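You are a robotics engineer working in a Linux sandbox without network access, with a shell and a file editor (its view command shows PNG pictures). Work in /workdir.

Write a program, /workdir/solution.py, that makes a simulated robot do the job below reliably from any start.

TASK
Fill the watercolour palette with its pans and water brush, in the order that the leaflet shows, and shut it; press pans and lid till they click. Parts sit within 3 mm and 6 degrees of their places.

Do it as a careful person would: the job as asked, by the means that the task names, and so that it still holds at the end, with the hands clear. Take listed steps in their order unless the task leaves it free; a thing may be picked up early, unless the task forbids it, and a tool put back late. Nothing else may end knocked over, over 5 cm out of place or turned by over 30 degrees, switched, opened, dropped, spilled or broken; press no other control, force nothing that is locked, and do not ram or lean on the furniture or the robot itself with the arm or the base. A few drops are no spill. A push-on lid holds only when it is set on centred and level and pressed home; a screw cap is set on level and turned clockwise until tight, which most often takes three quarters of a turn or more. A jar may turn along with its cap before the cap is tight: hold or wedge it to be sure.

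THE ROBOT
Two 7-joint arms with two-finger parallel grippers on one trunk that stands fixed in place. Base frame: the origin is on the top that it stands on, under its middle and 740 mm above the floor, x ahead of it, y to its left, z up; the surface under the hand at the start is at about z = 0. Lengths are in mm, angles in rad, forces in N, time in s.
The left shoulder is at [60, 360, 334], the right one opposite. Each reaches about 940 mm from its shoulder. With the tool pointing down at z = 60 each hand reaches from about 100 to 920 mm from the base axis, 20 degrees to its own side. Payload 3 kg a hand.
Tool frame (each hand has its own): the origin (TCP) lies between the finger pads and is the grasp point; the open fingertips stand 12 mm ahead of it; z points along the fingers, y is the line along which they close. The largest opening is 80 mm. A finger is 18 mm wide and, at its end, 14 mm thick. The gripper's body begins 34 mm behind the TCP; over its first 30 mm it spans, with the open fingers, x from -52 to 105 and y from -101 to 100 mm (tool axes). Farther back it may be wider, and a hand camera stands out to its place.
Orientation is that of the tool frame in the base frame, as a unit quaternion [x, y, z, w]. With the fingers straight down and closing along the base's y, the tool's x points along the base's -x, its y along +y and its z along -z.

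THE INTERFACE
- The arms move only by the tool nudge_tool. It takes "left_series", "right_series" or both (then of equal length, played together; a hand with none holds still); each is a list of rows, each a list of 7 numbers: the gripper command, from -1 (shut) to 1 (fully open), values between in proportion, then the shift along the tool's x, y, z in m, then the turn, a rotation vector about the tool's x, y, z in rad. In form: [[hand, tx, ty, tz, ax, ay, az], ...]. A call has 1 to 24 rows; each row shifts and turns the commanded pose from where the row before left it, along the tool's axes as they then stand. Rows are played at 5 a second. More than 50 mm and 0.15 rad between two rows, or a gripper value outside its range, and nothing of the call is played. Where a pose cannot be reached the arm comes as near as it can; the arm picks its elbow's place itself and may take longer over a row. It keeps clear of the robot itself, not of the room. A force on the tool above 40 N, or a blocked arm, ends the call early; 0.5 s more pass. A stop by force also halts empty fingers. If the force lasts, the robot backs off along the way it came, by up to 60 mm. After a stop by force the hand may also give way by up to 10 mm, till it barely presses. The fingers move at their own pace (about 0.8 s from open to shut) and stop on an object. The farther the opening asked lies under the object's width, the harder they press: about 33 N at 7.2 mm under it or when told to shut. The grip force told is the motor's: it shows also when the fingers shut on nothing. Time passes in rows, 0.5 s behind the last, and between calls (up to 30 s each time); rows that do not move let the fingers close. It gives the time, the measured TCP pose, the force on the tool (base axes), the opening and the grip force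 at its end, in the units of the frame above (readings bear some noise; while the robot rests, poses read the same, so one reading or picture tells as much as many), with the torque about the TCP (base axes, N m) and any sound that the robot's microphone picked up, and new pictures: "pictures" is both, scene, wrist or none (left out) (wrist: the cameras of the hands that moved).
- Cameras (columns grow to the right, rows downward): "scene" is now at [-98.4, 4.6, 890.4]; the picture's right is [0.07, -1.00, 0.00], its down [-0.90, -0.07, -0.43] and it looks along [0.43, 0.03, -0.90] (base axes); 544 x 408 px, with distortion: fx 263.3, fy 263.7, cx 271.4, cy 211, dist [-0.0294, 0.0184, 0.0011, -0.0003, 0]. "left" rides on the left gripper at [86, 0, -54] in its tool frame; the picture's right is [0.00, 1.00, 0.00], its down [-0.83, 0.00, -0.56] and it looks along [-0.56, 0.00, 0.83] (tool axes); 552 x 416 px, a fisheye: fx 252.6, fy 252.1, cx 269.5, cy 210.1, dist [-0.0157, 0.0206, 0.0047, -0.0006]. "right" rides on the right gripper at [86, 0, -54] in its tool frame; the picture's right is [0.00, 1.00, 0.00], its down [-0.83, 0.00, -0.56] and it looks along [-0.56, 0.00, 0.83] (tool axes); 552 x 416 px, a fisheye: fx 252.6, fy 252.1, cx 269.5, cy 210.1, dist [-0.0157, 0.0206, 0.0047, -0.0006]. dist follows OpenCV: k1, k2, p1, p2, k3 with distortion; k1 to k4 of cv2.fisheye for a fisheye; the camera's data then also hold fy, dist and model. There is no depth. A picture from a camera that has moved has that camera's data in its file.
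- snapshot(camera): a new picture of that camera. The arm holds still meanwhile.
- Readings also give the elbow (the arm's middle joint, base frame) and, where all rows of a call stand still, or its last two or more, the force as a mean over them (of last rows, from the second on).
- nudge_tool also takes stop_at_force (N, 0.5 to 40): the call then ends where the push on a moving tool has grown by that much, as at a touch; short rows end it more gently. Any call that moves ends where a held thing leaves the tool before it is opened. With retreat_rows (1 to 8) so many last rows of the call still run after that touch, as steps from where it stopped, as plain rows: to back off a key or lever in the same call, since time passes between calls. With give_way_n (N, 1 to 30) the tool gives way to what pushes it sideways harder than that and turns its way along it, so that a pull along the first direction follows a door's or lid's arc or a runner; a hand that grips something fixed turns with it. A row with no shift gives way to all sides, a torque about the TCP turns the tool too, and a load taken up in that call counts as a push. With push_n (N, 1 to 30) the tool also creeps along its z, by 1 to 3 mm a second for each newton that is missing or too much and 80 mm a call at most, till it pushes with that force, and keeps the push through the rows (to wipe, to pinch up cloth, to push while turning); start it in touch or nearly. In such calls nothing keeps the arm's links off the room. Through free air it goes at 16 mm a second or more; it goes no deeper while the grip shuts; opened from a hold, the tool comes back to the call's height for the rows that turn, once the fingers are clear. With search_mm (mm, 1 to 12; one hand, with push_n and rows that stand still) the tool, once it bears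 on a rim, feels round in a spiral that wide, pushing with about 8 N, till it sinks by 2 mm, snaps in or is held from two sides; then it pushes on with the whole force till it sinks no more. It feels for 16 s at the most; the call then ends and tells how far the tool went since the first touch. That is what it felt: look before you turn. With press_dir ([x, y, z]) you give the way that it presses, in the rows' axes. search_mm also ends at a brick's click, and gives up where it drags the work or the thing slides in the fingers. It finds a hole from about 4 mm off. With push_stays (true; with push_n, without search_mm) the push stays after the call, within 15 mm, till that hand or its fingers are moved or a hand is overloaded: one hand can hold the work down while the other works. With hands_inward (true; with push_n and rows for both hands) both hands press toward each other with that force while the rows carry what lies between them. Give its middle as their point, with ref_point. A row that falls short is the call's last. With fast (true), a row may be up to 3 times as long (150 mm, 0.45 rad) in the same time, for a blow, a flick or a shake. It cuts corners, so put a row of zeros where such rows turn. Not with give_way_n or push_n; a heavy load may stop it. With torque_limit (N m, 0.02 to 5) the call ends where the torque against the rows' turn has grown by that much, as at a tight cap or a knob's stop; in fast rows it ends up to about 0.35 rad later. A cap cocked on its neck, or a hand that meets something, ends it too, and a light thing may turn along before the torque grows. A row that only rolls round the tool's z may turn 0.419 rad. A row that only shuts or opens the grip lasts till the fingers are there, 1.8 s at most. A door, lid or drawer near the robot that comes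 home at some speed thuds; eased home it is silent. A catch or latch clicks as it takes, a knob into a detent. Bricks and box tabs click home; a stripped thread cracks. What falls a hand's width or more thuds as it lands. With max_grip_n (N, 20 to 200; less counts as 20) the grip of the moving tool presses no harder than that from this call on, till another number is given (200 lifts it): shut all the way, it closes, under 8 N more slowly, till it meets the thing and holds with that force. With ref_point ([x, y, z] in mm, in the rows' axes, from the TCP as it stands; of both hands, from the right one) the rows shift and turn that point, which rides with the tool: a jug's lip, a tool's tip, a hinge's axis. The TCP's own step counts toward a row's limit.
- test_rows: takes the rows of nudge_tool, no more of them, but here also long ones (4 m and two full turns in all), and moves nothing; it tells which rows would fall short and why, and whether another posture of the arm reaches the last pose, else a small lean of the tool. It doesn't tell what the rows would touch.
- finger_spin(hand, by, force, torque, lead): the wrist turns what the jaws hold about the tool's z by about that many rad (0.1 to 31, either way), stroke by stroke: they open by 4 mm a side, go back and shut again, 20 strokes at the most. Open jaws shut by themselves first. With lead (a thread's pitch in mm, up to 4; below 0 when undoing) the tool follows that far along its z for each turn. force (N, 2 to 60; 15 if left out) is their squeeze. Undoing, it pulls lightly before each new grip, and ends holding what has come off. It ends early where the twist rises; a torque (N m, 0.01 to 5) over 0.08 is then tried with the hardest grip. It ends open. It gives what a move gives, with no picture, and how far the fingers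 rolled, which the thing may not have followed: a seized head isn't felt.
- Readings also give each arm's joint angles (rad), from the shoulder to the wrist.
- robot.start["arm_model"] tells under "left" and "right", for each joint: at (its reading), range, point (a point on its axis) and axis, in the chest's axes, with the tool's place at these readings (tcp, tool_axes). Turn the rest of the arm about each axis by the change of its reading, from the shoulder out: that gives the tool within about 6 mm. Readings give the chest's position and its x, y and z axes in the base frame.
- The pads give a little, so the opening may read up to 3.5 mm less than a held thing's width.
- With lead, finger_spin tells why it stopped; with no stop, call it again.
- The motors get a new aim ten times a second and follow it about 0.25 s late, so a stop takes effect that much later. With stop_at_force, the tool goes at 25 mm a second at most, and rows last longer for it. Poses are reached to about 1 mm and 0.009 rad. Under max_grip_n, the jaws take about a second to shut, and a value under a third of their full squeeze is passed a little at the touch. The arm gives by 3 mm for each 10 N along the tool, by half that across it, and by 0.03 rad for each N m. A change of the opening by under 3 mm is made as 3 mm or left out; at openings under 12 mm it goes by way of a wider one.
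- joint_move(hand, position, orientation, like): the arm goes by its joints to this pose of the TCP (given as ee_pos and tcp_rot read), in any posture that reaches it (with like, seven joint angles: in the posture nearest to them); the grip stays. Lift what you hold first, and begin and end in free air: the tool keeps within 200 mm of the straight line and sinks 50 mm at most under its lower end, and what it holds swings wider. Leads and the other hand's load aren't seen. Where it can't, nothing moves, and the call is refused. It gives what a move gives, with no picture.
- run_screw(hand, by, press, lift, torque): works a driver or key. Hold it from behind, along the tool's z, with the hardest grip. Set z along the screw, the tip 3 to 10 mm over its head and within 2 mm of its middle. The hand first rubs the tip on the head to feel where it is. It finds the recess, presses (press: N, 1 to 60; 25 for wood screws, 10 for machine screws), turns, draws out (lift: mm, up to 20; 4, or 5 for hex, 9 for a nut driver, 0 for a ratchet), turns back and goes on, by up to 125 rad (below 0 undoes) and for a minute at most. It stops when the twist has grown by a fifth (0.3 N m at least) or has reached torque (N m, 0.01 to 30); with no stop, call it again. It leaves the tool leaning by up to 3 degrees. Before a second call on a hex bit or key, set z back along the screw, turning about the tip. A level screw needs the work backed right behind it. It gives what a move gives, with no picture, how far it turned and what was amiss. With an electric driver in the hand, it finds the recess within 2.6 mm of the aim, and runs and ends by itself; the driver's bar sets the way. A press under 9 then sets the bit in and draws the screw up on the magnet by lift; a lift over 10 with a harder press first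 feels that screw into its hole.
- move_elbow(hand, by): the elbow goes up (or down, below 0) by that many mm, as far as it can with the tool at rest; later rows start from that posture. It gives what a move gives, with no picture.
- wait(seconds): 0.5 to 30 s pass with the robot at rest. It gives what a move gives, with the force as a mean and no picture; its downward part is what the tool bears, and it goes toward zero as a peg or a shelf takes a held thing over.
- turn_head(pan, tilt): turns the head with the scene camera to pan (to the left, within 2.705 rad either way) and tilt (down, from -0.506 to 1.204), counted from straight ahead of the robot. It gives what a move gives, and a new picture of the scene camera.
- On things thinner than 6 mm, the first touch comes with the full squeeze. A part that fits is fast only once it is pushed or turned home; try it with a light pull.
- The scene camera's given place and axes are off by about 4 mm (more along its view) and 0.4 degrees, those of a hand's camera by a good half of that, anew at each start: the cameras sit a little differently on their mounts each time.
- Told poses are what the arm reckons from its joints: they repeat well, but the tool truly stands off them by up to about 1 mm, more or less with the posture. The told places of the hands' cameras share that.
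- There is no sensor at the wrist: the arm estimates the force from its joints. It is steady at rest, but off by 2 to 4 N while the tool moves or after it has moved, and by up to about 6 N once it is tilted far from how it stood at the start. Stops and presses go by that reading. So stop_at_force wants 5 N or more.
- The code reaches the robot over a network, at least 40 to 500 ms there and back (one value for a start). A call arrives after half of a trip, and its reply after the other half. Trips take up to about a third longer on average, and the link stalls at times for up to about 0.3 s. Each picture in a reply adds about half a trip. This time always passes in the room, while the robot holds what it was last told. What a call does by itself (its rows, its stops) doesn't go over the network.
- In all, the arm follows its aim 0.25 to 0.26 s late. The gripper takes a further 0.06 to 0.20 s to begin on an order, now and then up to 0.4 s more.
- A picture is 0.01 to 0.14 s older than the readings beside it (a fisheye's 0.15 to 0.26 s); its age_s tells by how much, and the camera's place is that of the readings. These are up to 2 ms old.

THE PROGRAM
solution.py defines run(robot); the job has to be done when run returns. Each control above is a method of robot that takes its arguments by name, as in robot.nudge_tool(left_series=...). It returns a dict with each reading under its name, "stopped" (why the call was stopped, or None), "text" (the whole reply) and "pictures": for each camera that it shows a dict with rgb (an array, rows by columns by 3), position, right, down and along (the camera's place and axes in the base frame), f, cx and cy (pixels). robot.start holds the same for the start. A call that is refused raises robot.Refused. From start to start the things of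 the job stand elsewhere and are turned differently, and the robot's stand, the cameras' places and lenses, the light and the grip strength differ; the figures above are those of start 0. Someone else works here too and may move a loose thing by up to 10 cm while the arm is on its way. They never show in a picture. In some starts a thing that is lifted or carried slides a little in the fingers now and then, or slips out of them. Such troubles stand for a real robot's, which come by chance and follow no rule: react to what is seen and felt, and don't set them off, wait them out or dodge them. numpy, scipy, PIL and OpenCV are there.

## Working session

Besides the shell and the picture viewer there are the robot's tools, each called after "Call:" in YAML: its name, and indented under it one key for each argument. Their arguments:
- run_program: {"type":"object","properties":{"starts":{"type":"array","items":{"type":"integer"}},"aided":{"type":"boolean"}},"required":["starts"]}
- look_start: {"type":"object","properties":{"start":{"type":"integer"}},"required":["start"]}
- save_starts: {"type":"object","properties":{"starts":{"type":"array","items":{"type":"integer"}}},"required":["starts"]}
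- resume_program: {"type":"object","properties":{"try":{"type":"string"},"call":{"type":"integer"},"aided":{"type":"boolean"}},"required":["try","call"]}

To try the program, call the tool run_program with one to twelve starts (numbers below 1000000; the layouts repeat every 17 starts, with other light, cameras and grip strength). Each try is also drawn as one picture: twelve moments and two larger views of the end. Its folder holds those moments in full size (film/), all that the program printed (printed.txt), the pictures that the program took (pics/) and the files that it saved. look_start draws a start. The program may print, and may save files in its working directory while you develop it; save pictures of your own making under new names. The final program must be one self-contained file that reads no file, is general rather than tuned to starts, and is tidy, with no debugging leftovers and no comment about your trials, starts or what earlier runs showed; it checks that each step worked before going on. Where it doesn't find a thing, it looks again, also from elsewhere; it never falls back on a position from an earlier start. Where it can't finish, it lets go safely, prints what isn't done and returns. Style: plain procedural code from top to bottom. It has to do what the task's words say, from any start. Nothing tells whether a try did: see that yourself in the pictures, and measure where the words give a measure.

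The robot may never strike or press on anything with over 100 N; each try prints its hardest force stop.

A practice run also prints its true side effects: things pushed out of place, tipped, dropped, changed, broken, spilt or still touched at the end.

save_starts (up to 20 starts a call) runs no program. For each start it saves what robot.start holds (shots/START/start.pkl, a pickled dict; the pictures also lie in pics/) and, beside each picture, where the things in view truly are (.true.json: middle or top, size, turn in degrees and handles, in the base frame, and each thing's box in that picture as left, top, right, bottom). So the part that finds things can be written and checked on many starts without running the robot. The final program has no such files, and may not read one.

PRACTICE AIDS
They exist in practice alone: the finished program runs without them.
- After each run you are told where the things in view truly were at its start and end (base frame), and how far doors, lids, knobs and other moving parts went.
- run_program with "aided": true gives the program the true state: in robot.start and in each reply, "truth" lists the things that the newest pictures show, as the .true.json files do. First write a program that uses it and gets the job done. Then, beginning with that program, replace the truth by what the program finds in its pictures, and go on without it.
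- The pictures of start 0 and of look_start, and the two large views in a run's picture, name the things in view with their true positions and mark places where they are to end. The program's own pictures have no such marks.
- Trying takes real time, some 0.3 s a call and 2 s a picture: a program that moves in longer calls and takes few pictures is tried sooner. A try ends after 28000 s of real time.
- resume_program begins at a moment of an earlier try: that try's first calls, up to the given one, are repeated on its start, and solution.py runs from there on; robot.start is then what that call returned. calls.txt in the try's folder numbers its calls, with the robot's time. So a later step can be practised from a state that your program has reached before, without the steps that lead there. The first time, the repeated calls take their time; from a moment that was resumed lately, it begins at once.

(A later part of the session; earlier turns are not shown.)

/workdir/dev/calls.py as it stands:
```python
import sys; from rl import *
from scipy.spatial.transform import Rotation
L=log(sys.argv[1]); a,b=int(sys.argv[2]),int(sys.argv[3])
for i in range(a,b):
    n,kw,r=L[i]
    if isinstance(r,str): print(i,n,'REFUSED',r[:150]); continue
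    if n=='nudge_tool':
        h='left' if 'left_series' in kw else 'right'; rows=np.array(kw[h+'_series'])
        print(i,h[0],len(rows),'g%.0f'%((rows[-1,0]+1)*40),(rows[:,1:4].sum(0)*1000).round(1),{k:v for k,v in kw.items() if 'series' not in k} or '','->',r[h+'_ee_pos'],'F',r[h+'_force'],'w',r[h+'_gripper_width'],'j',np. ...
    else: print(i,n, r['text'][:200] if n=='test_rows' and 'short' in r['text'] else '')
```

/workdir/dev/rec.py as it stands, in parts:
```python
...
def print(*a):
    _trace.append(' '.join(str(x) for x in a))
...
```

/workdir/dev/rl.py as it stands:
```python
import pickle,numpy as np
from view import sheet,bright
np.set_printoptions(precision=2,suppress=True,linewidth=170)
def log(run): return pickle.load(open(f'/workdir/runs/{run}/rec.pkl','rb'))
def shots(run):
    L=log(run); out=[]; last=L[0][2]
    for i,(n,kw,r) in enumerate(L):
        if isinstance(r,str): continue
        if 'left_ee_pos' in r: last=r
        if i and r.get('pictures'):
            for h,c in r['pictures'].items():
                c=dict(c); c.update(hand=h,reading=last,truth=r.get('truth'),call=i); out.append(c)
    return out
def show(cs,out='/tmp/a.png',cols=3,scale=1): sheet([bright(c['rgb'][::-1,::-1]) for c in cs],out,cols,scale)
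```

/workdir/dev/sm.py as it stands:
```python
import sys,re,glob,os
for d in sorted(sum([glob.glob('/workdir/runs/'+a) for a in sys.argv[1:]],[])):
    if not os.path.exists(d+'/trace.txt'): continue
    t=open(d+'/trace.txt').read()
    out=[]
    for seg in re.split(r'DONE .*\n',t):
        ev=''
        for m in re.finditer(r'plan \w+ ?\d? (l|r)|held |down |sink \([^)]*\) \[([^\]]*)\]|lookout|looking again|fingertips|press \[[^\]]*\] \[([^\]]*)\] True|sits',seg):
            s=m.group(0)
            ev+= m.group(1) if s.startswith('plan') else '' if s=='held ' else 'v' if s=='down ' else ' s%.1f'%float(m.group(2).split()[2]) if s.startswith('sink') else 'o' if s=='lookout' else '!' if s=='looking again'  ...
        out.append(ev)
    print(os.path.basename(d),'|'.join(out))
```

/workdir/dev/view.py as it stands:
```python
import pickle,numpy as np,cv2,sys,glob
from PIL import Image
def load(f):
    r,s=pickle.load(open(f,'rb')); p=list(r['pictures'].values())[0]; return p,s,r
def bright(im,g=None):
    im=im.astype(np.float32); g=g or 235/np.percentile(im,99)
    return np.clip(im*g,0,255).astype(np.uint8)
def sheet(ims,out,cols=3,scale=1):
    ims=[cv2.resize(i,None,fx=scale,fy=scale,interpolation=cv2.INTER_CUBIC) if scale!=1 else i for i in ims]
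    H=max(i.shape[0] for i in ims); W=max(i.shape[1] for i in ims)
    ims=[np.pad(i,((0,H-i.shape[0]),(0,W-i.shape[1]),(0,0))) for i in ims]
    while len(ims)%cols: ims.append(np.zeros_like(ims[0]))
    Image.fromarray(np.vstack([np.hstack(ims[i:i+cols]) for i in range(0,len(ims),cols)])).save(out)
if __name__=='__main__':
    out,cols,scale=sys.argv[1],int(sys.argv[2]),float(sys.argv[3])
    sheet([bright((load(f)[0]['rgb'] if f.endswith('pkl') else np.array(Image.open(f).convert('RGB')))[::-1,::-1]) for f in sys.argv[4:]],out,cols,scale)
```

Call:
run_program:
  starts: [400,401,402,403,404,405,406,407,408,409,410,411]
  aided: true

```text
start 400: the program ran to its end; ended at 553 s after 451 calls; force stops 0; side effects: none; picture: runs/044_start400/film.png
truly, at the start (base frame, mm): water brush middle [436.0, 240.0, 24.0], turned -180.0 degrees; watercolour pan middle [220.0, 41.0, 12.0], turned -45.0 degrees; watercolour pan middle [463.0, 382.0, 12.0], turned 113.0 degrees; watercolour pan middle [281.0, 80.0, 12.0], turned 143.0 degrees; watercolour pan middle [349.0, 466.0, 12.0], turned -176.0 degrees; watercolour pan middle [460.0, 105.0, 12.0], turned 86.0 degrees; watercolour pan middle [346.0, 389.0, 12.0], turned 37.0 degrees; watercolour pan middle [379.0, 103.0, 12.0], turned 68.0 degrees; palette lid middle [360.0, 240.0, 16.0], turned -90.0 degrees; pocket palette leaflet middle [620.0, 181.0, 133.0], turned -87.0 degrees; small board middle [340.0, 240.0, 12.0], turned -90.0 degrees; yellow t-shirt middle [310.0, -198.0, 18.0], its own corners (two of the hem, then the upper outer ends) [[355.0, -134.0, 1.0], [324.0, -74.0, 2.0], [250.0, -144.0, 44.0], [391.0, -128.0, 16.0]], the middle of its top edge [318.0, -283.0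, 34.0], 29% lying open; watercolour palette middle [260.0, 240.0, 11.0], turned -90.0 degrees
truly, at the end (base frame, mm): water brush middle [243.0, 241.0, 18.0], turned 180.0 degrees; watercolour pan middle [268.0, 314.0, 18.0], turned -90.0 degrees; watercolour pan middle [268.0, 289.0, 18.0], turned 90.0 degrees; watercolour pan middle [268.0, 264.0, 18.0], turned 90.0 degrees; watercolour pan middle [268.0, 239.0, 18.0], turned 90.0 degrees; watercolour pan middle [268.0, 214.0, 18.0], turned 90.0 degrees; watercolour pan middle [267.0, 189.0, 18.0], turned -90.0 degrees; watercolour pan middle [267.0, 164.0, 18.0], turned 90.0 degrees; palette lid middle [260.0, 239.0, 19.0], turned -90.0 degrees; watercolour palette middle [260.0, 239.0, 11.0], turned -90.0 degrees; small board middle [340.0, 240.0, 12.0], turned -90.0 degrees; pocket palette leaflet middle [620.0, 181.0, 133.0], turned -87.0 degrees; yellow t-shirt middle [310.0, -198.0, 18.0], its own corners (two of the hem, then the upper outer ends) [[355.0, -134.0, 1.0], [324.0, -74.0, 2.0], [250.0, -144.0, 44.0], [391.0, -128.0, 16.0]], the middle of its top edge [318.0, -283.0, 34.0], 29% lying open
The palette is filled and shut.

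start 401: the program ran to its end; ended at 1159 s after 769 calls; force stops 0; side effects: none; picture: runs/044_start401/film.png
truly, at the start (base frame, mm): water brush middle [436.0, 390.0, 24.0], turned -180.0 degrees; watercolour pan middle [439.0, 190.0, 12.0], turned 55.0 degrees; watercolour pan middle [472.0, 400.0, 10.0], turned 4.0 degrees; watercolour pan middle [455.0, 275.0, 12.0], turned -80.0 degrees; watercolour pan middle [476.0, 513.0, 9.0], turned 101.0 degrees; watercolour pan middle [203.0, 523.0, 9.0], turned -162.0 degrees; watercolour pan middle [223.0, 576.0, 12.0], turned -29.0 degrees; watercolour pan middle [442.0, 589.0, 12.0], turned 29.0 degrees; palette lid middle [360.0, 390.0, 16.0], turned -90.0 degrees; small board middle [340.0, 390.0, 12.0], turned -90.0 degrees; watercolour palette middle [260.0, 390.0, 11.0], turned -90.0 degrees; yellow t-shirt middle [310.0, -48.0, 18.0], its own corners (two of the hem, then the upper outer ends) [[355.0, 16.0, 1.0], [324.0, 77.0, 2.0], [250.0, 6.0, 44.0], [391.0, 22.0, 16.0]], the middle of its top edge [319.0, -133.0, 34.0], 29% lying open; pocket palette leaflet middle [614.0, 348.0, 133.0], turned -88.0 degrees
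truly, at the end (base frame, mm): water brush middle [242.0, 392.0, 18.0], turned 180.0 degrees; watercolour pan middle [266.0, 468.0, 18.0], turned -90.0 degrees; watercolour pan middle [266.0, 443.0, 18.0], turned -90.0 degrees; watercolour pan middle [266.0, 418.0, 18.0], turned -90.0 degrees; watercolour pan middle [266.0, 393.0, 18.0], turned -90.0 degrees; watercolour pan middle [266.0, 368.0, 18.0], turned -90.0 degrees; watercolour pan middle [266.0, 343.0, 18.0], turned -90.0 degrees; watercolour pan middle [266.0, 318.0, 18.0], turned -90.0 degrees; palette lid middle [258.0, 393.0, 19.0], turned -90.0 degrees; watercolour palette middle [258.0, 393.0, 11.0], turned -90.0 degrees; small board middle [340.0, 391.0, 12.0], turned -90.0 degrees; pocket palette leaflet middle [614.0, 348.0, 133.0], turned -88.0 degrees; yellow t-shirt middle [310.0, -48.0, 18.0], its own corners (two of the hem, then the upper outer ends) [[355.0, 16.0, 1.0], [324.0, 77.0, 2.0], [250.0, 6.0, 44.0], [391.0, 22.0, 16.0]], the middle of its top edge [319.0, -133.0, 34.0], 29% lying open
pan 5: it slipped out of the fingers; looking again
pan 6: it slipped out of the fingers; looking again
lid: the arm fell short; looking again
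The palette is filled and shut.

start 402: the program ran to its end; ended at 627 s after 536 calls; force stops 0; side effects: none; picture: runs/044_start402/film.png
truly, at the start (base frame, mm): water brush middle [436.0, 390.0, 24.0], turned -180.0 degrees; watercolour pan middle [219.0, 176.0, 12.0], turned -105.0 degrees; watercolour pan middle [475.0, 416.0, 10.0], turned -161.0 degrees; watercolour pan middle [441.0, 198.0, 12.0], turned -82.0 degrees; watercolour pan middle [363.0, 578.0, 12.0], turned 36.0 degrees; watercolour pan middle [390.0, 268.0, 12.0], turned -101.0 degrees; watercolour pan middle [220.0, 597.0, 12.0], turned 52.0 degrees; watercolour pan middle [307.0, 590.0, 12.0], turned -46.0 degrees; palette lid middle [360.0, 390.0, 16.0], turned -90.0 degrees; small board middle [340.0, 390.0, 12.0], turned -90.0 degrees; pocket palette leaflet middle [619.0, 364.0, 133.0], turned -92.0 degrees; watercolour palette middle [260.0, 390.0, 11.0], turned -90.0 degrees; yellow t-shirt middle [310.0, -48.0, 18.0], its own corners (two of the hem, then the upper outer ends) [[355.0, 16.0, 1.0], [324.0, 77.0, 2.0], [250.0, 6.0, 44.0], [391.0, 22.0, 16.0]], the middle of its top edge [319.0, -133.0, 34.0], 29% lying open
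truly, at the end (base frame, mm): water brush middle [242.0, 393.0, 18.0], turned -180.0 degrees; watercolour pan middle [266.0, 468.0, 18.0], turned 90.0 degrees; watercolour pan middle [266.0, 443.0, 18.0], turned 90.0 degrees; watercolour pan middle [266.0, 418.0, 18.0], turned 90.0 degrees; watercolour pan middle [266.0, 393.0, 18.0], turned -90.0 degrees; watercolour pan middle [267.0, 368.0, 18.0], turned -90.0 degrees; watercolour pan middle [267.0, 343.0, 18.0], turned -90.0 degrees; watercolour pan middle [267.0, 318.0, 18.0], turned -90.0 degrees; palette lid middle [258.0, 393.0, 19.0], turned -90.0 degrees; watercolour palette middle [258.0, 393.0, 11.0], turned -90.0 degrees; small board middle [340.0, 391.0, 12.0], turned -90.0 degrees; pocket palette leaflet middle [619.0, 364.0, 133.0], turned -92.0 degrees; yellow t-shirt middle [310.0, -48.0, 18.0], its own corners (two of the hem, then the upper outer ends) [[355.0, 16.0, 1.0], [324.0, 77.0, 2.0], [250.0, 6.0, 44.0], [391.0, 22.0, 16.0]], the middle of its top edge [319.0, -133.0, 34.0], 29% lying open
The palette is filled and shut.

start 403: the program ran to its end; ended at 445 s after 418 calls; force stops 0; side effects: none; picture: runs/044_start403/film.png
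truly, at the start (base frame, mm): water brush middle [436.0, 190.0, 24.0], turned -180.0 degrees; watercolour pan middle [321.0, 21.0, 12.0], turned -32.0 degrees; watercolour pan middle [426.0, 329.0, 12.0], turned -131.0 degrees; watercolour pan middle [373.0, 40.0, 12.0], turned -96.0 degrees; watercolour pan middle [309.0, 423.0, 11.0], turned -164.0 degrees; watercolour pan middle [382.0, 337.0, 12.0], turned 178.0 degrees; watercolour pan middle [269.0, 347.0, 12.0], turned 81.0 degrees; watercolour pan middle [242.0, 419.0, 12.0], turned -35.0 degrees; palette lid middle [360.0, 190.0, 16.0], turned -90.0 degrees; pocket palette leaflet middle [620.0, 108.0, 133.0], turned -92.0 degrees; small board middle [340.0, 190.0, 12.0], turned -90.0 degrees; watercolour palette middle [260.0, 190.0, 11.0], turned -90.0 degrees
truly, at the end (base frame, mm): water brush middle [243.0, 190.0, 18.0], turned 179.0 degrees; watercolour pan middle [268.0, 265.0, 18.0], turned -90.0 degrees; watercolour pan middle [268.0, 240.0, 18.0], turned 90.0 degrees; watercolour pan middle [268.0, 215.0, 18.0], turned -90.0 degrees; watercolour pan middle [268.0, 190.0, 18.0], turned 89.0 degrees; watercolour pan middle [267.0, 165.0, 18.0], turned 90.0 degrees; watercolour pan middle [267.0, 140.0, 18.0], turned -90.0 degrees; watercolour pan middle [267.0, 115.0, 18.0], turned 90.0 degrees; palette lid middle [260.0, 190.0, 19.0], turned -90.0 degrees; watercolour palette middle [260.0, 190.0, 11.0], turned -90.0 degrees; small board middle [340.0, 191.0, 12.0], turned -90.0 degrees; pocket palette leaflet middle [620.0, 108.0, 133.0], turned -92.0 degrees; yellow t-shirt middle [310.0, -248.0, 18.0], its own corners (two of the hem, then the upper outer ends) [[355.0, -184.0, 1.0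], [324.0, -124.0, 2.0], [250.0, -194.0, 44.0], [391.0, -178.0, 16.0]], the middle of its top edge [318.0, -333.0, 34.0], 29% lying open
The palette is filled and shut.

start 404: the program ran to its end; ended at 386 s after 374 calls; force stops 0; side effects: none; picture: runs/044_start404/film.png
truly, at the start (base frame, mm): water brush middle [386.0, 140.0, 24.0], turned -180.0 degrees; watercolour pan middle [207.0, -22.0, 12.0], turned 83.0 degrees; watercolour pan middle [426.0, 270.0, 6.0], turned -3.0 degrees; watercolour pan middle [234.0, -79.0, 12.0], turned 101.0 degrees; watercolour pan middle [327.0, 257.0, 12.0], turned 90.0 degrees; watercolour pan middle [318.0, -64.0, 12.0], turned 95.0 degrees; watercolour pan middle [333.0, 306.0, 12.0], turned 77.0 degrees; watercolour pan middle [155.0, 161.0, 6.0], turned -179.0 degrees; palette lid middle [310.0, 140.0, 16.0], turned -90.0 degrees; pocket palette leaflet middle [558.0, 104.0, 133.0], turned -88.0 degrees; small board middle [290.0, 140.0, 12.0], turned -90.0 degrees
truly, at the end (base frame, mm): water brush middle [192.0, 138.0, 18.0], turned -180.0 degrees; watercolour pan middle [216.0, 214.0, 18.0], turned 90.0 degrees; watercolour pan middle [216.0, 189.0, 18.0], turned 90.0 degrees; watercolour pan middle [216.0, 164.0, 18.0], turned 90.0 degrees; watercolour pan middle [216.0, 139.0, 18.0], turned 90.0 degrees; watercolour pan middle [216.0, 114.0, 18.0], turned 90.0 degrees; watercolour pan middle [216.0, 89.0, 18.0], turned -90.0 degrees; watercolour pan middle [216.0, 64.0, 18.0], turned -90.0 degrees; palette lid middle [208.0, 139.0, 19.0], turned -90.0 degrees; watercolour palette middle [208.0, 139.0, 11.0], turned -90.0 degrees; small board middle [290.0, 140.0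, 12.0], turned -90.0 degrees; pocket palette leaflet middle [558.0, 104.0, 133.0], turned -88.0 degrees; yellow t-shirt middle [260.0, -298.0, 18.0], its own corners (two of the hem, then the upper outer ends) [[305.0, -234.0, 1.0], [274.0, -174.0, 2.0], [200.0, -244.0, 44.0], [341.0, -228.0, 16.0]], the middle of its top edge [268.0, -383.0, 34.0], 29% lying open
The palette is filled and shut.

start 405: the program ran to its end; ended at 529 s after 484 calls; force stops 0; side effects: none; picture: runs/044_start405/film.png
truly, at the start (base frame, mm): water brush middle [436.0, 390.0, 24.0], turned -180.0 degrees; watercolour pan middle [400.0, 219.0, 12.0], turned 107.0 degrees; watercolour pan middle [325.0, 528.0, 12.0], turned -175.0 degrees; watercolour pan middle [397.0, 553.0, 12.0], turned -61.0 degrees; watercolour pan middle [227.0, 592.0, 12.0], turned 21.0 degrees; watercolour pan middle [310.0, 172.0, 12.0], turned 25.0 degrees; watercolour pan middle [253.0, 257.0, 12.0], turned -42.0 degrees; watercolour pan middle [477.0, 376.0, 9.0], turned -61.0 degrees; palette lid middle [360.0, 390.0, 16.0], turned -90.0 degrees; small board middle [340.0, 390.0, 12.0], turned -90.0 degrees; watercolour palette middle [260.0, 390.0, 11.0], turned -90.0 degrees; pocket palette leaflet middle [621.0, 417.0, 133.0], turned -88.0 degrees; yellow t-shirt middle [310.0, -48.0, 18.0], its own corners (two of the hem, then the upper outer ends) [[355.0, 16.0, 1.0], [324.0, 77.0, 2.0], [250.0, 6.0, 44.0], [391.0, 22.0, 16.0]], the middle of its top edge [319.0, -133.0, 34.0], 29% lying open
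truly, at the end (base frame, mm): water brush middle [242.0, 396.0, 18.0], turned 180.0 degrees; watercolour pan middle [266.0, 470.0, 18.0], turned -90.0 degrees; watercolour pan middle [266.0, 445.0, 18.0], turned -89.0 degrees; watercolour pan middle [266.0, 420.0, 18.0], turned 90.0 degrees; watercolour pan middle [266.0, 395.0, 18.0], turned -90.0 degrees; watercolour pan middle [266.0, 370.0, 18.0], turned -90.0 degrees; watercolour pan middle [266.0, 345.0, 18.0], turned -90.0 degrees; watercolour pan middle [266.0, 320.0, 18.0], turned 90.0 degrees; palette lid middle [258.0, 395.0, 19.0], turned -90.0 degrees; watercolour palette middle [258.0, 395.0, 11.0], turned -90.0 degrees; small board middle [340.0, 391.0, 12.0], turned -90.0 degrees; pocket palette leaflet middle [621.0, 417.0, 133.0], turned -88.0 degrees; yellow t-shirt middle [310.0, -48.0, 18.0], its own corners (two of the hem, then the upper outer ends) [[355.0, 16.0, 1.0], [324.0, 77.0, 2.0], [250.0, 6.0, 44.0], [391.0, 22.0, 16.0]], the middle of its top edge [319.0, -133.0, 34.0], 29% lying open
The palette is filled and shut.

start 406: the program ran to its end; ended at 591 s after 514 calls; force stops 0; side effects: none; picture: runs/044_start406/film.png
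truly, at the start (base frame, mm): water brush middle [436.0, 190.0, 24.0], turned -180.0 degrees; watercolour pan middle [283.0, 57.0, 12.0], turned 113.0 degrees; watercolour pan middle [386.0, 372.0, 12.0], turned -78.0 degrees; watercolour pan middle [295.0, -51.0, 9.0], turned -132.0 degrees; watercolour pan middle [445.0, 309.0, 12.0], turned -107.0 degrees; watercolour pan middle [476.0, 45.0, 9.0], turned -97.0 degrees; watercolour pan middle [283.0, 336.0, 12.0], turned 99.0 degrees; watercolour pan middle [445.0, 363.0, 12.0], turned -73.0 degrees; palette lid middle [360.0, 190.0, 16.0], turned -90.0 degrees; pocket palette leaflet middle [604.0, 219.0, 133.0], turned -90.0 degrees
truly, at the end (base frame, mm): water brush middle [241.0, 190.0, 18.0], turned -180.0 degrees; watercolour pan middle [265.0, 264.0, 18.0], turned 90.0 degrees; watercolour pan middle [265.0, 239.0, 18.0], turned -90.0 degrees; watercolour pan middle [265.0, 214.0, 18.0], turned -90.0 degrees; watercolour pan middle [265.0, 189.0, 18.0], turned -90.0 degrees; watercolour pan middle [266.0, 164.0, 18.0], turned -90.0 degrees; watercolour pan middle [266.0, 139.0, 18.0], turned 90.0 degrees; watercolour pan middle [266.0, 114.0, 18.0], turned -90.0 degrees; palette lid middle [257.0, 189.0, 19.0], turned -90.0 degrees; watercolour palette middle [257.0, 189.0, 11.0], turned -90.0 degrees; small board middle [340.0, 190.0, 12.0], turned -90.0 degrees; pocket palette leaflet middle [604.0, 219.0, 133.0], turned -90.0 degrees; yellow t-shirt middle [310.0, -248.0, 18.0], its own corners (two of the hem, then the upper outer ends) [[355.0, -184.0, 1.0], [324.0, -123.0, 2.0], [250.0, -194.0, 44.0], [391.0, -178.0, 16.0]], the middle of its top edge [319.0, -333.0, 34.0], 29% lying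 open
The palette is filled and shut.

start 407: the program ran to its end; ended at 752 s after 531 calls; force stops 0; side effects: none; picture: runs/044_start407/film.png
truly, at the start (base frame, mm): water brush middle [436.0, 290.0, 24.0], turned -180.0 degrees; watercolour pan middle [362.0, 52.0, 10.0], turned 126.0 degrees; watercolour pan middle [287.0, 473.0, 12.0], turned -92.0 degrees; watercolour pan middle [219.0, 68.0, 12.0], turned -60.0 degrees; watercolour pan middle [368.0, 487.0, 12.0], turned 160.0 degrees; watercolour pan middle [264.0, 162.0, 12.0], turned 21.0 degrees; watercolour pan middle [204.0, 507.0, 9.0], turned 145.0 degrees; watercolour pan middle [394.0, 422.0, 12.0], turned -88.0 degrees; palette lid middle [360.0, 290.0, 16.0], turned -90.0 degrees; pocket palette leaflet middle [602.0, 276.0, 133.0], turned -96.0 degrees; watercolour palette middle [260.0, 290.0, 11.0], turned -90.0 degrees; small board middle [340.0, 290.0, 12.0], turned -90.0 degrees; yellow t-shirt middle [310.0, -148.0, 18.0], its own corners (two of the hem, then the upper outer ends) [[355.0, -84.0, 1.0], [324.0, -23.0, 2.0], [250.0, -94.0, 44.0], [391.0, -78.0, 16.0]], the middle of its top edge [319.0, -233.0, 34.0], 29% lying open
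truly, at the end (base frame, mm): water brush middle [242.0, 290.0, 18.0], turned 180.0 degrees; watercolour pan middle [267.0, 364.0, 18.0], turned 90.0 degrees; watercolour pan middle [267.0, 339.0, 18.0], turned -90.0 degrees; watercolour pan middle [267.0, 314.0, 18.0], turned -90.0 degrees; watercolour pan middle [267.0, 289.0, 18.0], turned 90.0 degrees; watercolour pan middle [267.0, 264.0, 18.0], turned 90.0 degrees; watercolour pan middle [267.0, 239.0, 18.0], turned 90.0 degrees; watercolour pan middle [267.0, 214.0, 18.0], turned -89.0 degrees; palette lid middle [259.0, 289.0, 19.0], turned -90.0 degrees; watercolour palette middle [259.0, 289.0, 11.0], turned -90.0 degrees; small board middle [340.0, 291.0, 12.0], turned -90.0 degrees; pocket palette leaflet middle [602.0, 276.0, 133.0], turned -96.0 degrees; yellow t-shirt middle [310.0, -148.0, 18.0], its own corners (two of the hem, then the upper outer ends) [[355.0, -84.0, 1.0], [324.0, -23.0, 2.0], [250.0, -94.0, 44.0], [391.0, -78.0, 16.0]], the middle of its top edge [319.0, -233.0, 34.0], 29% lying open
The palette is filled and shut.

start 408: the program ran to its end; ended at 450 s after 417 calls; force stops 0; side effects: none; picture: runs/044_start408/film.png
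truly, at the start (base frame, mm): water brush middle [436.0, 140.0, 24.0], turned -180.0 degrees; watercolour pan middle [235.0, -87.0, 12.0], turned 156.0 degrees; watercolour pan middle [228.0, 308.0, 12.0], turned 96.0 degrees; watercolour pan middle [244.0, -33.0, 12.0], turned -159.0 degrees; watercolour pan middle [396.0, 329.0, 12.0], turned -135.0 degrees; watercolour pan middle [355.0, -3.0, 12.0], turned -105.0 degrees; watercolour pan middle [446.0, 296.0, 12.0], turned 103.0 degrees; watercolour pan middle [436.0, 247.0, 12.0], turned -98.0 degrees; palette lid middle [360.0, 140.0, 16.0], turned -90.0 degrees; pocket palette leaflet middle [613.0, 56.0, 133.0], turned -91.0 degrees; small board middle [340.0, 140.0, 12.0], turned -90.0 degrees; watercolour palette middle [260.0, 140.0, 11.0], turned -90.0 degrees
truly, at the end (base frame, mm): water brush middle [242.0, 140.0, 18.0], turned 179.0 degrees; watercolour pan middle [268.0, 213.0, 18.0], turned 89.0 degrees; watercolour pan middle [267.0, 188.0, 18.0], turned 89.0 degrees; watercolour pan middle [267.0, 163.0, 18.0], turned -91.0 degrees; watercolour pan middle [267.0, 138.0, 18.0], turned 89.0 degrees; watercolour pan middle [267.0, 113.0, 18.0], turned -91.0 degrees; watercolour pan middle [267.0, 88.0, 18.0], turned 90.0 degrees; watercolour pan middle [266.0, 63.0, 18.0], turned -90.0 degrees; palette lid middle [259.0, 138.0, 19.0], turned -90.0 degrees; watercolour palette middle [259.0, 138.0, 11.0], turned -90.0 degrees; small board middle [340.0, 141.0, 12.0], turned -90.0 degrees; pocket palette leaflet middle [613.0, 56.0, 133.0], turned -91.0 degrees; yellow t-shirt middle [310.0, -298.0, 18.0], its own corners (two of the hem, then the upper outer ends) [[355.0, -234.0, 1.0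], [324.0, -173.0, 2.0], [250.0, -244.0, 44.0], [391.0, -228.0, 16.0]], the middle of its top edge [319.0, -383.0, 34.0], 29% lying open
The palette is filled and shut.

start 409: the program ran to its end; ended at 546 s after 476 calls; force stops 0; side effects: none; picture: runs/044_start409/film.png
truly, at the start (base frame, mm): water brush middle [436.0, 240.0, 24.0], turned -180.0 degrees; watercolour pan middle [343.0, 71.0, 12.0], turned -151.0 degrees; watercolour pan middle [402.0, 482.0, 9.0], turned -64.0 degrees; watercolour pan middle [267.0, -1.0, 9.0], turned 176.0 degrees; watercolour pan middle [375.0, 426.0, 12.0], turned -139.0 degrees; watercolour pan middle [464.0, 386.0, 12.0], turned 164.0 degrees; watercolour pan middle [281.0, 434.0, 12.0], turned 51.0 degrees; watercolour pan middle [281.0, 371.0, 12.0], turned 175.0 degrees; palette lid middle [360.0, 240.0, 16.0], turned -90.0 degrees; pocket palette leaflet middle [613.0, 211.0, 133.0], turned -91.0 degrees; small board middle [340.0, 240.0, 12.0], turned -90.0 degrees; yellow t-shirt middle [310.0, -198.0, 18.0], its own corners (two of the hem, then the upper outer ends) [[355.0, -134.0, 1.0], [324.0, -74.0, 2.0], [250.0, -144.0, 44.0], [391.0, -128.0, 16.0]], the middle of its top edge [318.0, -283.0, 34.0], 29% lying open; watercolour palette middle [260.0, 240.0, 11.0], turned -90.0 degrees
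truly, at the end (base frame, mm): water brush middle [242.0, 241.0, 18.0], turned 1.0 degrees; watercolour pan middle [267.0, 315.0, 18.0], turned 90.0 degrees; watercolour pan middle [267.0, 290.0, 18.0], turned 90.0 degrees; watercolour pan middle [267.0, 265.0, 18.0], turned 90.0 degrees; watercolour pan middle [267.0, 240.0, 18.0], turned 90.0 degrees; watercolour pan middle [267.0, 215.0, 18.0], turned 90.0 degrees; watercolour pan middle [267.0, 190.0, 18.0], turned -90.0 degrees; watercolour pan middle [267.0, 165.0, 18.0], turned -90.0 degrees; palette lid middle [259.0, 240.0, 19.0], turned -90.0 degrees; watercolour palette middle [259.0, 240.0, 11.0], turned -90.0 degrees; small board middle [340.0, 240.0, 12.0], turned -90.0 degrees; pocket palette leaflet middle [613.0, 211.0, 133.0], turned -91.0 degrees; yellow t-shirt middle [310.0, -198.0, 18.0], its own corners (two of the hem, then the upper outer ends) [[355.0, -134.0, 1.0], [324.0, -74.0, 2.0], [250.0, -144.0, 44.0], [391.0, -128.0, 16.0]], the middle of its top edge [318.0, -283.0, 34.0], 29% lying open
pan 3: it slipped out of the fingers; looking again
The palette is filled and shut.

start 410: the program ran to its end; ended at 604 s after 547 calls; force stops 0; side effects: none; picture: runs/044_start410/film.png
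truly, at the start (base frame, mm): water brush middle [436.0, 190.0, 24.0], turned -180.0 degrees; watercolour pan middle [363.0, -20.0, 12.0], turned -12.0 degrees; watercolour pan middle [199.0, 312.0, 10.0], turned -175.0 degrees; watercolour pan middle [374.0, 69.0, 12.0], turned 95.0 degrees; watercolour pan middle [475.0, 310.0, 10.0], turned 37.0 degrees; watercolour pan middle [206.0, -16.0, 10.0], turned 66.0 degrees; watercolour pan middle [399.0, 322.0, 12.0], turned -20.0 degrees; watercolour pan middle [244.0, 47.0, 12.0], turned -19.0 degrees; palette lid middle [360.0, 190.0, 16.0], turned -90.0 degrees; pocket palette leaflet middle [612.0, 202.0, 133.0], turned -90.0 degrees; small board middle [340.0, 190.0, 12.0], turned -90.0 degrees; watercolour palette middle [260.0, 190.0, 11.0], turned -90.0 degrees; yellow t-shirt middle [310.0, -248.0, 18.0], its own corners (two of the hem, then the upper outer ends) [[355.0, -184.0, 1.0], [324.0, -123.0, 2.0], [250.0, -194.0, 44.0], [391.0, -178.0, 16.0]], the middle of its top edge [319.0, -333.0, 34.0], 29% lying open
truly, at the end (base frame, mm): water brush middle [243.0, 190.0, 18.0], turned -179.0 degrees; watercolour pan middle [267.0, 264.0, 18.0], turned 90.0 degrees; watercolour pan middle [267.0, 239.0, 18.0], turned 90.0 degrees; watercolour pan middle [267.0, 214.0, 18.0], turned 90.0 degrees; watercolour pan middle [267.0, 189.0, 18.0], turned 91.0 degrees; watercolour pan middle [267.0, 164.0, 18.0], turned 91.0 degrees; watercolour pan middle [267.0, 139.0, 18.0], turned -89.0 degrees; watercolour pan middle [267.0, 114.0, 18.0], turned -90.0 degrees; palette lid middle [259.0, 189.0, 19.0], turned -90.0 degrees; watercolour palette middle [259.0, 189.0, 11.0], turned -90.0 degrees; small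 board middle [340.0, 191.0, 12.0], turned -90.0 degrees; pocket palette leaflet middle [612.0, 202.0, 133.0], turned -90.0 degrees; yellow t-shirt middle [310.0, -248.0, 18.0], its own corners (two of the hem, then the upper outer ends) [[355.0, -184.0, 1.0], [324.0, -123.0, 2.0], [250.0, -194.0, 44.0], [391.0, -178.0, 16.0]], the middle of its top edge [319.0, -333.0, 34.0], 29% lying open
pan 2: pan 2 does not show where it was gripped; looking again
The palette is filled and shut.

start 411: the program ran to its end; ended at 554 s after 489 calls; force stops 0; side effects: none; picture: runs/044_start411/film.png
truly, at the start (base frame, mm): water brush middle [436.0, 190.0, 24.0], turned -180.0 degrees; watercolour pan middle [460.0, 25.0, 12.0], turned -108.0 degrees; watercolour pan middle [318.0, 49.0, 12.0], turned -74.0 degrees; watercolour pan middle [321.0, -52.0, 9.0], turned -6.0 degrees; watercolour pan middle [253.0, 429.0, 10.0], turned -74.0 degrees; watercolour pan middle [264.0, 0.0, 12.0], turned 58.0 degrees; watercolour pan middle [237.0, 349.0, 12.0], turned 24.0 degrees; watercolour pan middle [369.0, 379.0, 12.0], turned 41.0 degrees; palette lid middle [360.0, 190.0, 16.0], turned -90.0 degrees; pocket palette leaflet middle [619.0, 188.0, 133.0], turned -88.0 degrees; small board middle [340.0, 190.0, 12.0], turned -90.0 degrees; watercolour palette middle [260.0, 190.0, 11.0], turned -90.0 degrees; yellow t-shirt middle [310.0, -248.0, 18.0], its own corners (two of the hem, then the upper outer ends) [[355.0, -184.0, 1.0], [324.0, -123.0, 2.0], [250.0, -194.0, 44.0], [391.0, -178.0, 16.0]], the middle of its top edge [319.0, -333.0, 34.0], 29% lying open
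truly, at the end (base frame, mm): water brush middle [244.0, 192.0, 18.0], turned -180.0 degrees; watercolour pan middle [268.0, 266.0, 18.0], turned -90.0 degrees; watercolour pan middle [268.0, 241.0, 18.0], turned -90.0 degrees; watercolour pan middle [268.0, 216.0, 18.0], turned -89.0 degrees; watercolour pan middle [268.0, 191.0, 18.0], turned 90.0 degrees; watercolour pan middle [268.0, 166.0, 18.0], turned 91.0 degrees; watercolour pan middle [268.0, 141.0, 18.0], turned -90.0 degrees; watercolour pan middle [269.0, 116.0, 18.0], turned -89.0 degrees; palette lid middle [260.0, 191.0, 19.0], turned -90.0 degrees; watercolour palette middle [260.0, 191.0, 11.0], turned -90.0 degrees; small board middle [340.0, 191.0, 12.0], turned -90.0 degrees; pocket palette leaflet middle [619.0, 188.0, 133.0], turned -88.0 degrees; yellow t-shirt middle [310.0, -248.0, 18.0], its own corners (two of the hem, then the upper outer ends) [[355.0, -184.0, 1.0], [324.0, -123.0, 1.0], [250.0, -194.0, 44.0], [391.0, -178.0, 16.0]], the middle of its top edge [319.0, -333.0, 34.0], 29% lying open
The palette is filled and shut.
```

```bash
cd /workdir/dev; python sm.py '044*'; grep -n -A22 "DONE pan 7" ../runs/044_start409/trace.txt | cut -c1-200; grep -A60 "DONE brush" ../runs/044_start401/trace.txt | cut -c1-220; ls ../runs/044_start409/pics | tail -12
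```

```text
044_start400 r s1.2 c18|lvr s1.8 c14|r s1.9 c16|lvr s1.8 c15|rvr s1.1 c16|r s1.6 c15|r s1.4 c16|r|r c13|
044_start401 ool s1.7 c15|llvl s1.3 c-3|lvl s1.2 c10|llvr s1.2 c15|llv!oolvr s0.9 c13|lvr!r s1.1 c14|lvr s1.5 c18|r|rr!rrrrF c11|
044_start402 ol s2.2 c16|lvl s1.4 c16|rvl s1.8|lvr s0.9 c18|r s1.5 c16|lvr s1.7 c20|llvr s1.0 c18|r|r c10|
044_start403 r s4.9 s1.8 c20|r s1.3 c16|r s0.9 c14|lvr s1.0 c19|r s1.8 c19|r s1.3 c17|r s1.2 c15|r|r c11|
044_start404 r s1.3 c18|r s0.9 c18|r s1.2 c15|r s1.3 c17|r s1.2 c18|r s1.0 c16|r s1.7 c19|r|r c10|
044_start405 ol s1.9 c19|lvl s1.3 c17|l s1.8 c14|lvr s2.0 c17|r s1.3 c14|r s1.2 c12|llvr s1.2 c21|r|r c12|
044_start406 or s0.7 c18|rvr s0.3 c20|rvr s0.6 c18|rvr s1.0 c19|rrvr s1.1 c16|r s1.5 c18|lvr s1.0 c13|r|r c10|
044_start407 rvr s1.7 c15|rlvr s1.2 c16|r s1.2 c13|lvr s1.9 c17|r s1.8 c18|lllvr s2.0 c16|l s1.5 c15|rF|r c10|
044_start408 r s1.8 c15|rvr s2.2 c23|r s1.2 c15|r s1.4 c13|r s0.9 c14|rvr s0.8 c15|r s0.7 c16|r|r c12|
044_start409 r s1.4 c18|lvr s1.1 c18|rv!r s0.9 c17|r s1.3 c17|lvr s0.5 c21|l s1.4 c17|r s1.6 c17|r|r c12|
044_start410 oorr s1.4 c18|rorvrvr!r s1.2 c21|r s1.6 c17|rvr s1.4 c18|rvr s0.8 c18|r s1.3 c17|r s1.0 c16|r|r c14|
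044_start411 rvr s1.6 c21|r s1.8F c23|rvr s1.3 c16|lllvr s1.4 c19|r s1.4 c22|rvr s1.6 c19|r s1.3 c16|r|r c14|
165:DONE pan 7 464.4
166-plan brush right -0.02 [435.83 240.28  32.87   0.     0.     1.59] 30 [244.74 241.19  36.84   0.     0.     1.57]    [pic 60 call 401] refit brush 0.89 False (437.1 239.3 24.5 | 0.1 0.0 yaw 0.1)
167-      [pic 61 call 404] refit brush 0.87 False (437.0 239.3 24.5 | 0.2 0.0 yaw 0.1)
168-   held brush 10.8 True (-0.0 0.9 9.3 | -180.0 0.0 yaw 90.0)
169-      [pic 62 call 409] grip brush 0.75 71 (0.1 -0.1 -0.1 | -0.5 0.0 yaw -0.3)
170-      [pic 63 call 413] grip brush 0.78 74 (0.0 0.0 -0.1 | -0.2 0.0 yaw -0.0)
171-   refit palette 0.73 False (261.7 240.7 11.7 | -0.3 0.2 yaw 0.0)
172-      [pic 64 call 416] grip brush 0.96 91 (-0.1 -0.1 -0.1 | -0.3 -0.0 yaw 0.1)
173-   refit palette 0.63 False (261.2 240.7 11.7 | -0.2 0.3 yaw 0.1)
174-      [pic 65 call 419] grip brush 0.92 87 (0.0 0.0 -0.0 | -0.0 -0.0 yaw 0.0)
175-   refit palette 0.77 False (261.3 240.9 11.7 | -0.2 0.2 yaw 0.2)
176-      [pic 66 call 427] refit palette 0.79 False (261.4 240.9 11.3 | -0.1 0.3 yaw 0.3)
177-   refit brush 0.94 False (244.5 241.9 18.7 | 0.0 0.0 yaw 0.4)
178-   sits brush (0.1 1.2 0.3 | 0.1 -0.3 yaw 0.2)
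179-DONE brush 503.0
180-plan lid right 0.18 [359.08 239.85  26.18   0.01  -0.01   1.57] 80 [261.51 240.89  30.33  -0.     0.     1.58]    [pic 67 call 433] refit palette 0.82 False (261.8 240.9 11.4 | -0.2 0.1 yaw 0.1)
181-      [pic 68 call 437] refit lid 1.0 False (361.2 239.1 15.1 | -0.1 -0.0 yaw -0.1)
182-      [pic 69 call 440] refit lid 0.92 False (361.1 239.4 15.1 | -0.3 0.0 yaw -0.1)
183-   held lid 59.5 True (0.0 0.2 11.3 | -179.7 -0.0 yaw 90.0)
184-      [pic 70 call 445] grip lid 0.84 123 (0.1 0.0 0.5 | -0.4 0.0 yaw -0.2)
185-      [pic 71 call 449] grip lid 0.95 139 (-0.1 0.0 0.2 | 0.2 0.0 yaw 0.1)
186-      [pic 72 call 452] grip lid 0.97 143 (0.0 -0.0 -0.0 | -0.0 0.0 yaw -0.0)
187-   hook [ 7.39  6.35 16.33 -0.05  0.11 -0.  ] [-0.275 -0.618  0.758  0.006  0.004  0.003] [ 0.3  1.  -0.3] hook [ 7.39  6.35 16.33 -0.05  0.11 -0.  ] [ 0.225  0.482 -0.442 -0.001 -0.006  0.003] [ 
DONE brush 888.7
plan lid right 2.76 [359.45 416.87  28.78   0.26  -0.     1.58] 80 [261.06 418.23  32.06   0.27   0.     1.57]    [pic 97 call 596] refit palette 0.83 False (261.0 390.4 10.3 | 0.4 -0.0 yaw 0.1)
      [pic 98 call 600] refit lid 0.67 False (360.8 390.1 14.9 | -0.0 0.0 yaw 0.1)
      [pic 99 call 603] refit lid 0.59 False (360.9 390.6 14.7 | -0.1 0.0 yaw 0.1)
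   held lid 59.5 True (-0.0 29.1 13.3 | -165.1 -0.0 yaw 90.0)
      [pic 100 call 608] grip lid 0.64 68 (-0.3 0.0 0.5 | 0.0 0.0 yaw -0.6)
      [pic 101 call 612] grip lid 0.7 75 (0.1 0.0 0.1 | 0.0 -0.0 yaw 0.2)
      [pic 102 call 615] grip lid 0.71 76 (-0.0 0.0 -0.0 | 0.0 0.0 yaw -0.0)
   hook [ 7.68 -6.53 17.62  0.05  0.11 -0.01] [-0.755 -0.113 -0.308  0.     0.003  0.003] [-1.  -0.3 -4. ] hook [ 7.68 -6.53 17.62  0.05  0.11 -0.01] [ 0.945 -0.313  0.492  0.002 -0.003 -0.005] [-0.8 -1.9 -5.2] hook [ 7.
   press [258.2, 422.1, 32.2] [ 1.6 -3.7  2. ] False
   press [258.2, 422.2, 32.1] [ 1.2 -5.3  3.9] False
   press [257.8, 422.4, 32.0] [ 0.2 -3.5  3.1] False
   press [257.8, 422.4, 32.0] [ 0.2 -3.4  2.9] False
   press [257.8, 422.5, 32.0] [ 0.3 -3.   3. ] False
   press [257.8, 422.5, 32.0] [ 0.2 -3.1  3. ] False
   press [257.8, 422.5, 32.0] [ 0.3 -3.1  2.9] False
      [pic 103 call 646] refit lid 0.47 True (258.5 355.5 19.6 | -0.1 0.0 yaw -0.1)
plan lid right 5.44 [258.35 305.51  30.65  -0.     0.     1.57] 80 None
      [pic 104 call 654] refit lid 0.41 True (258.6 392.5 20.1 | 0.0 -0.0 yaw -0.3)
      [pic 105 call 659] refit lid 0.59 False (258.3 392.5 19.3 | 0.1 0.0 yaw -0.2)
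   sits lid (-0.7 -0.3 0.9 | -0.3 0.0 yaw -0.3)
lid: the arm fell short; looking again
      [pic 106 call 674]    [pic 107 call 678] refit palette 0.18 False None
   refit lid 0 True (257.0 392.1 21.6 | -0.2 -0.0 yaw -0.4)
      [pic 108 call 685] refit lid 0.48 True (258.2 356.5 19.6 | -0.1 -0.0 yaw -0.4)
plan lid right 5.81 [257.7  291.53  30.65  -0.    -0.     4.71] 80 None
      [pic 109 call 696] refit lid 0.46 True (257.7 391.9 17.2 | -0.7 0.0 yaw -0.3)
      [pic 110 call 703] refit lid 0.57 True (258.7 356.0 19.4 | -0.0 -0.0 yaw -0.4)
plan lid right 5.94 [258.36 306.02  30.39  -0.    -0.     1.56] 80 None
      [pic 111 call 711] refit lid 0.5 True (258.4 392.0 20.6 | 0.2 0.0 yaw -0.2)
      [pic 112 call 717] refit lid 0.53 True (258.4 356.3 19.4 | -0.1 0.0 yaw -0.2)
plan lid right 6.33 [258.17 291.36  30.56  -0.     0.     4.71] 80 None
      [pic 113 call 728] refit lid 0.49 True (257.7 393.1 19.5 | 0.1 -0.0 yaw -0.4)
      [pic 114 call 735] refit lid 0.51 True (258.4 355.8 19.5 | -0.0 0.0 yaw -0.4)
plan lid right 6.44 [258.09 305.83  30.5   -0.     0.     1.56] 80 None
      [pic 115 call 741] refit lid 0.47 True (258.4 392.5 20.2 | 0.1 -0.0 yaw -0.3)
      [pic 116 call 747] refit lid 0.6 False (258.5 394.2 19.1 | 0.0 -0.0 yaw -0.3)
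   sits lid (-0.4 1.4 0.8 | -0.3 0.0 yaw -0.4)
   fingertips right [258.94 392.15  41.     0.01  -0.     3.14] 0.5816454175114529 [0.  0.1 3.2] press [259.5, 392.3, 41.7] [-1.3 -1.6  4.2] False
   press [259.5, 392.4, 41.6] [-0.8 -2.8  7.2] False
   press [259.6, 392.4, 41.5] [-1.5 -1.   8.7] False
   press [259.6, 391.8, 40.4] [-0.6 -1.  11.4] True
DONE lid 1157.5
The palette is filled and shut.
482_right.json
482_right.png
485_right.json
485_right.png
490_right.json
490_right.png
494_right.json
494_right.png
497_right.json
497_right.png
521_right.json
521_right.png
```

```bash
cd /workdir/dev; cat t12.py; python - <<'E'
from rl import *
S=shots('044_start401')
show([S[i] for i in (102,103,104,105,107,108)],'/tmp/a.png')
S=shots('044_start409')
print(len(S))
show([S[i] for i in (4,59,60,65,66,67)],'/tmp/b.png')
E
python calls.py 044_start401 615 680 | cut -c1-220
```

```text
from lib import *
import sys
run=sys.argv[1]; ids=[int(a) for a in sys.argv[2:]]
vs=cviews(run)
ims=[]
for i in ids:
    v=vs[i]; im=(255*np.clip(v['rgb']/np.percentile(v['rgb'],98),0,1)**0.75).astype(np.uint8).copy()
    for t in v['truth'] or []:
        if 'pan' in t['name']:
            p=project(v,np.array(t['centre'],float)+[0,0,5.7]); cv2.circle(im,tuple(p.round().astype(int)),2,(0,255,0),-1)
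            if np.linalg.norm(np.array(t['centre'])-v['tool'][:3,3])<120: print(i,t['name'],t['centre'],t.get('turn'),t.get('size'))
    print(i,v['hand'],v['tool'][:3,3].round(1),v.get('age_s'))
    ims.append(im[::-1,::-1])
while len(ims)%2: ims.append(0*ims[0])
Image.fromarray(np.vstack([np.hstack(ims[k:k+2]) for k in range(0,len(ims),2)])).save('/tmp/o.png')
74
615 snapshot 
616 r 1 g0 [2.  0.1 5.6] {'stop_at_force': 15} -> [260.2, 419.5, 46.4] F [-0.3, -2.4, -0.5] w 59.5 j   
617 test_rows right hand would fall short: row 1, 2 (row 1: the arm would meet the robot's body; short by 6.0 mm and 0.122 rad; another posture of the arm reaches the last pose)
618 test_rows right hand would fall short: row 1, 2, 3 (row 1: the arm would meet the other arm; short by 6.0 mm and 0.105 rad; another posture of the arm reaches the last pose)
619 test_rows 
620 r 1 g0 [ 3.3 -5.4 -5.7]  -> [264.9, 414.8, 50.7] F [-1.0, -0.3, -4.0] w 59.5 j   
621 r 1 g0 [-0.2 -0.7 -0.3]  -> [266.6, 414.6, 51.5] F [-0.8, -1.9, -5.2] w 59.5 j   
622 r 1 g0 [ 2.8 -0.2 10.2]  -> [265.2, 415.2, 41.7] F [0.3, -0.6, -2.0] w 59.5 j   
623 r 1 g0 [-4.6 -0.6  2.1]  -> [266.3, 420.0, 40.0] F [-1.8, -2.6, -1.1] w 59.5 j   
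624 r 1 g0 [-0.7  0.6  3.9]  -> [264.6, 421.2, 36.5] F [-1.1, -5.9, 1.0] w 59.5 j   
625 r 1 g0 [-0.3  3.6  0.5]  -> [261.9, 421.5, 36.6] F [1.9, -3.6, -2.1] w 59.5 j   
626 r 1 g0 [1.  3.5 3.5]  -> [258.1, 422.1, 33.5] F [1.9, -2.9, -0.3] w 59.5 j   
627 r 1 g0 [ 0.3 -0.   1.2]  -> [258.2, 422.0, 32.6] F [2.3, -3.2, 0.9] w 59.5 j   
628 r 1 g0 [ 0.3 -0.1  1.2]  -> [258.2, 422.1, 32.2] F [1.6, -3.7, 2.0] w 59.5 j   
629 r 1 g0 [0.4 0.  1.1]  -> [258.2, 422.2, 32.1] F [1.2, -5.3, 3.9] w 59.5 j   
630 r 1 g0 [0.6 0.1 1.1]  -> [257.8, 422.4, 32.0] F [0.2, -3.5, 3.1] w 59.5 j   
631 r 1 g0 [0.4 0.2 1.1]  -> [257.8, 422.4, 32.0] F [0.2, -3.4, 2.9] w 59.5 j   
632 r 1 g0 [0.4 0.2 1.3]  -> [257.8, 422.5, 32.0] F [0.3, -3.0, 3.0] w 59.5 j   
633 r 1 g0 [0.5 0.2 1.8]  -> [257.8, 422.5, 32.0] F [0.2, -3.1, 3.0] w 59.5 j   
634 r 1 g0 [0.7 0.2 2.4]  -> [257.8, 422.5, 32.0] F [0.3, -3.1, 2.9] w 59.5 j   
635 r 1 g0 [0.9 0.2 3.2]  -> [257.8, 422.5, 32.0] F [0.2, -2.8, 3.0] w 59.5 j   
636 r 1 g68 [-0.  0.  0.]  -> [257.7, 422.5, 32.3] F [-0.3, -0.6, -1.2] w 68.5 j   
637 r 2 g68 [ -9.6  -0.1 -35.9]  -> [257.2, 422.5, 66.0] F [-1.0, -1.6, -2.9] w 68.5 j   
638 move_elbow 
639 test_rows right hand would fall short: row 2, 3 (row 2: the arm would meet the other arm; short by 21.0 mm and 0.175 rad; no clear posture reaches the last pose from here; it does with the tool turned by [0.192
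640 test_rows right hand would fall short: row 4, 5 (row 4: the arm would meet the other arm; short by 8.0 mm and 0.0 rad; no clear posture reaches the last pose from here; it does with the tool turned by [0.192, 0
641 move_elbow 
642 test_rows 
643 test_rows 
644 r 4 g80 [ 2.4 -0.3  3. ]  -> [257.7, 420.3, 62.7] F [-1.9, -0.3, -1.0] w 80.0 j   
645 wait 
646 snapshot 
647 move_elbow 
648 test_rows right hand would fall short: row 7, 8, 9 (row 7: the arm would meet the robot's body; short by 4.0 mm and 0.0 rad; no clear posture reaches the last pose from here; it does with the tool turned by [0.
649 move_elbow 
650 test_rows 
651 test_rows 
652 r 9 g80 [115.1   0.7 -37.5]  -> [257.6, 305.3, 92.5] F [-1.2, 0.9, -1.1] w 80.0 j   
653 wait 
654 snapshot 
655 test_rows 
656 test_rows 
657 r 8 g80 [-87.5  -0.6  31.4]  -> [260.1, 390.8, 60.9] F [-0.3, -0.2, -1.8] w 80.0 j   
658 wait 
659 snapshot 
660 move_elbow 
661 test_rows 
662 r 1 g0 [0. 0. 0.]  -> [260.2, 390.7, 60.9] F [0.0, -0.2, -1.9] w 0.0 j   
663 test_rows 
664 r 3 g0 [ 0.8 -0.  -1.7]  -> [260.2, 389.9, 63.1] F [-0.7, 0.6, -3.5] w 0.0 j   
665 r 1 g0 [-1.8  1.8 12.9]  -> [259.4, 390.9, 59.5] F [-2.1, -0.3, -2.6] w 0.0 j   
666 r 1 g9 [ 0. -0.  0.]  -> [259.5, 390.8, 59.4] F [-1.7, -0.1, -2.5] w 10.0 j   
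667 r 2 g9 [-0.1  0.  -8. ]  -> [259.8, 390.3, 67.2] F [-1.2, -1.7, -1.1] w 10.0 j   
668 test_rows 
669 r 16 g80 [ 114.4 -306.4 -364. ]  -> [427.8, 66.9, 429.5] F [-2.4, 0.9, -1.5] w 80.0 j   
670 joint_move 
671 test_rows 
672 r 8 g80 [131.  100.7 210.1]  -> [297.9, 169.5, 220.4] F [-1.3, -0.5, -1.7] w 80.0 j   
673 wait 
674 snapshot 
675 test_rows 
676 r 6 g80 [  0. 170.   0.]  -> [298.0, 339.0, 220.0] F [-1.6, -0.5, -4.2] w 80.0 j   
677 wait 
678 snapshot 
679 test_rows right hand would fall short: row 3, 4 (row 3: the arm would meet the robot's body; short by 11.0 mm and 0.105 rad; no clear posture reaches the last pose from here; it does with the tool turned by [0.
```

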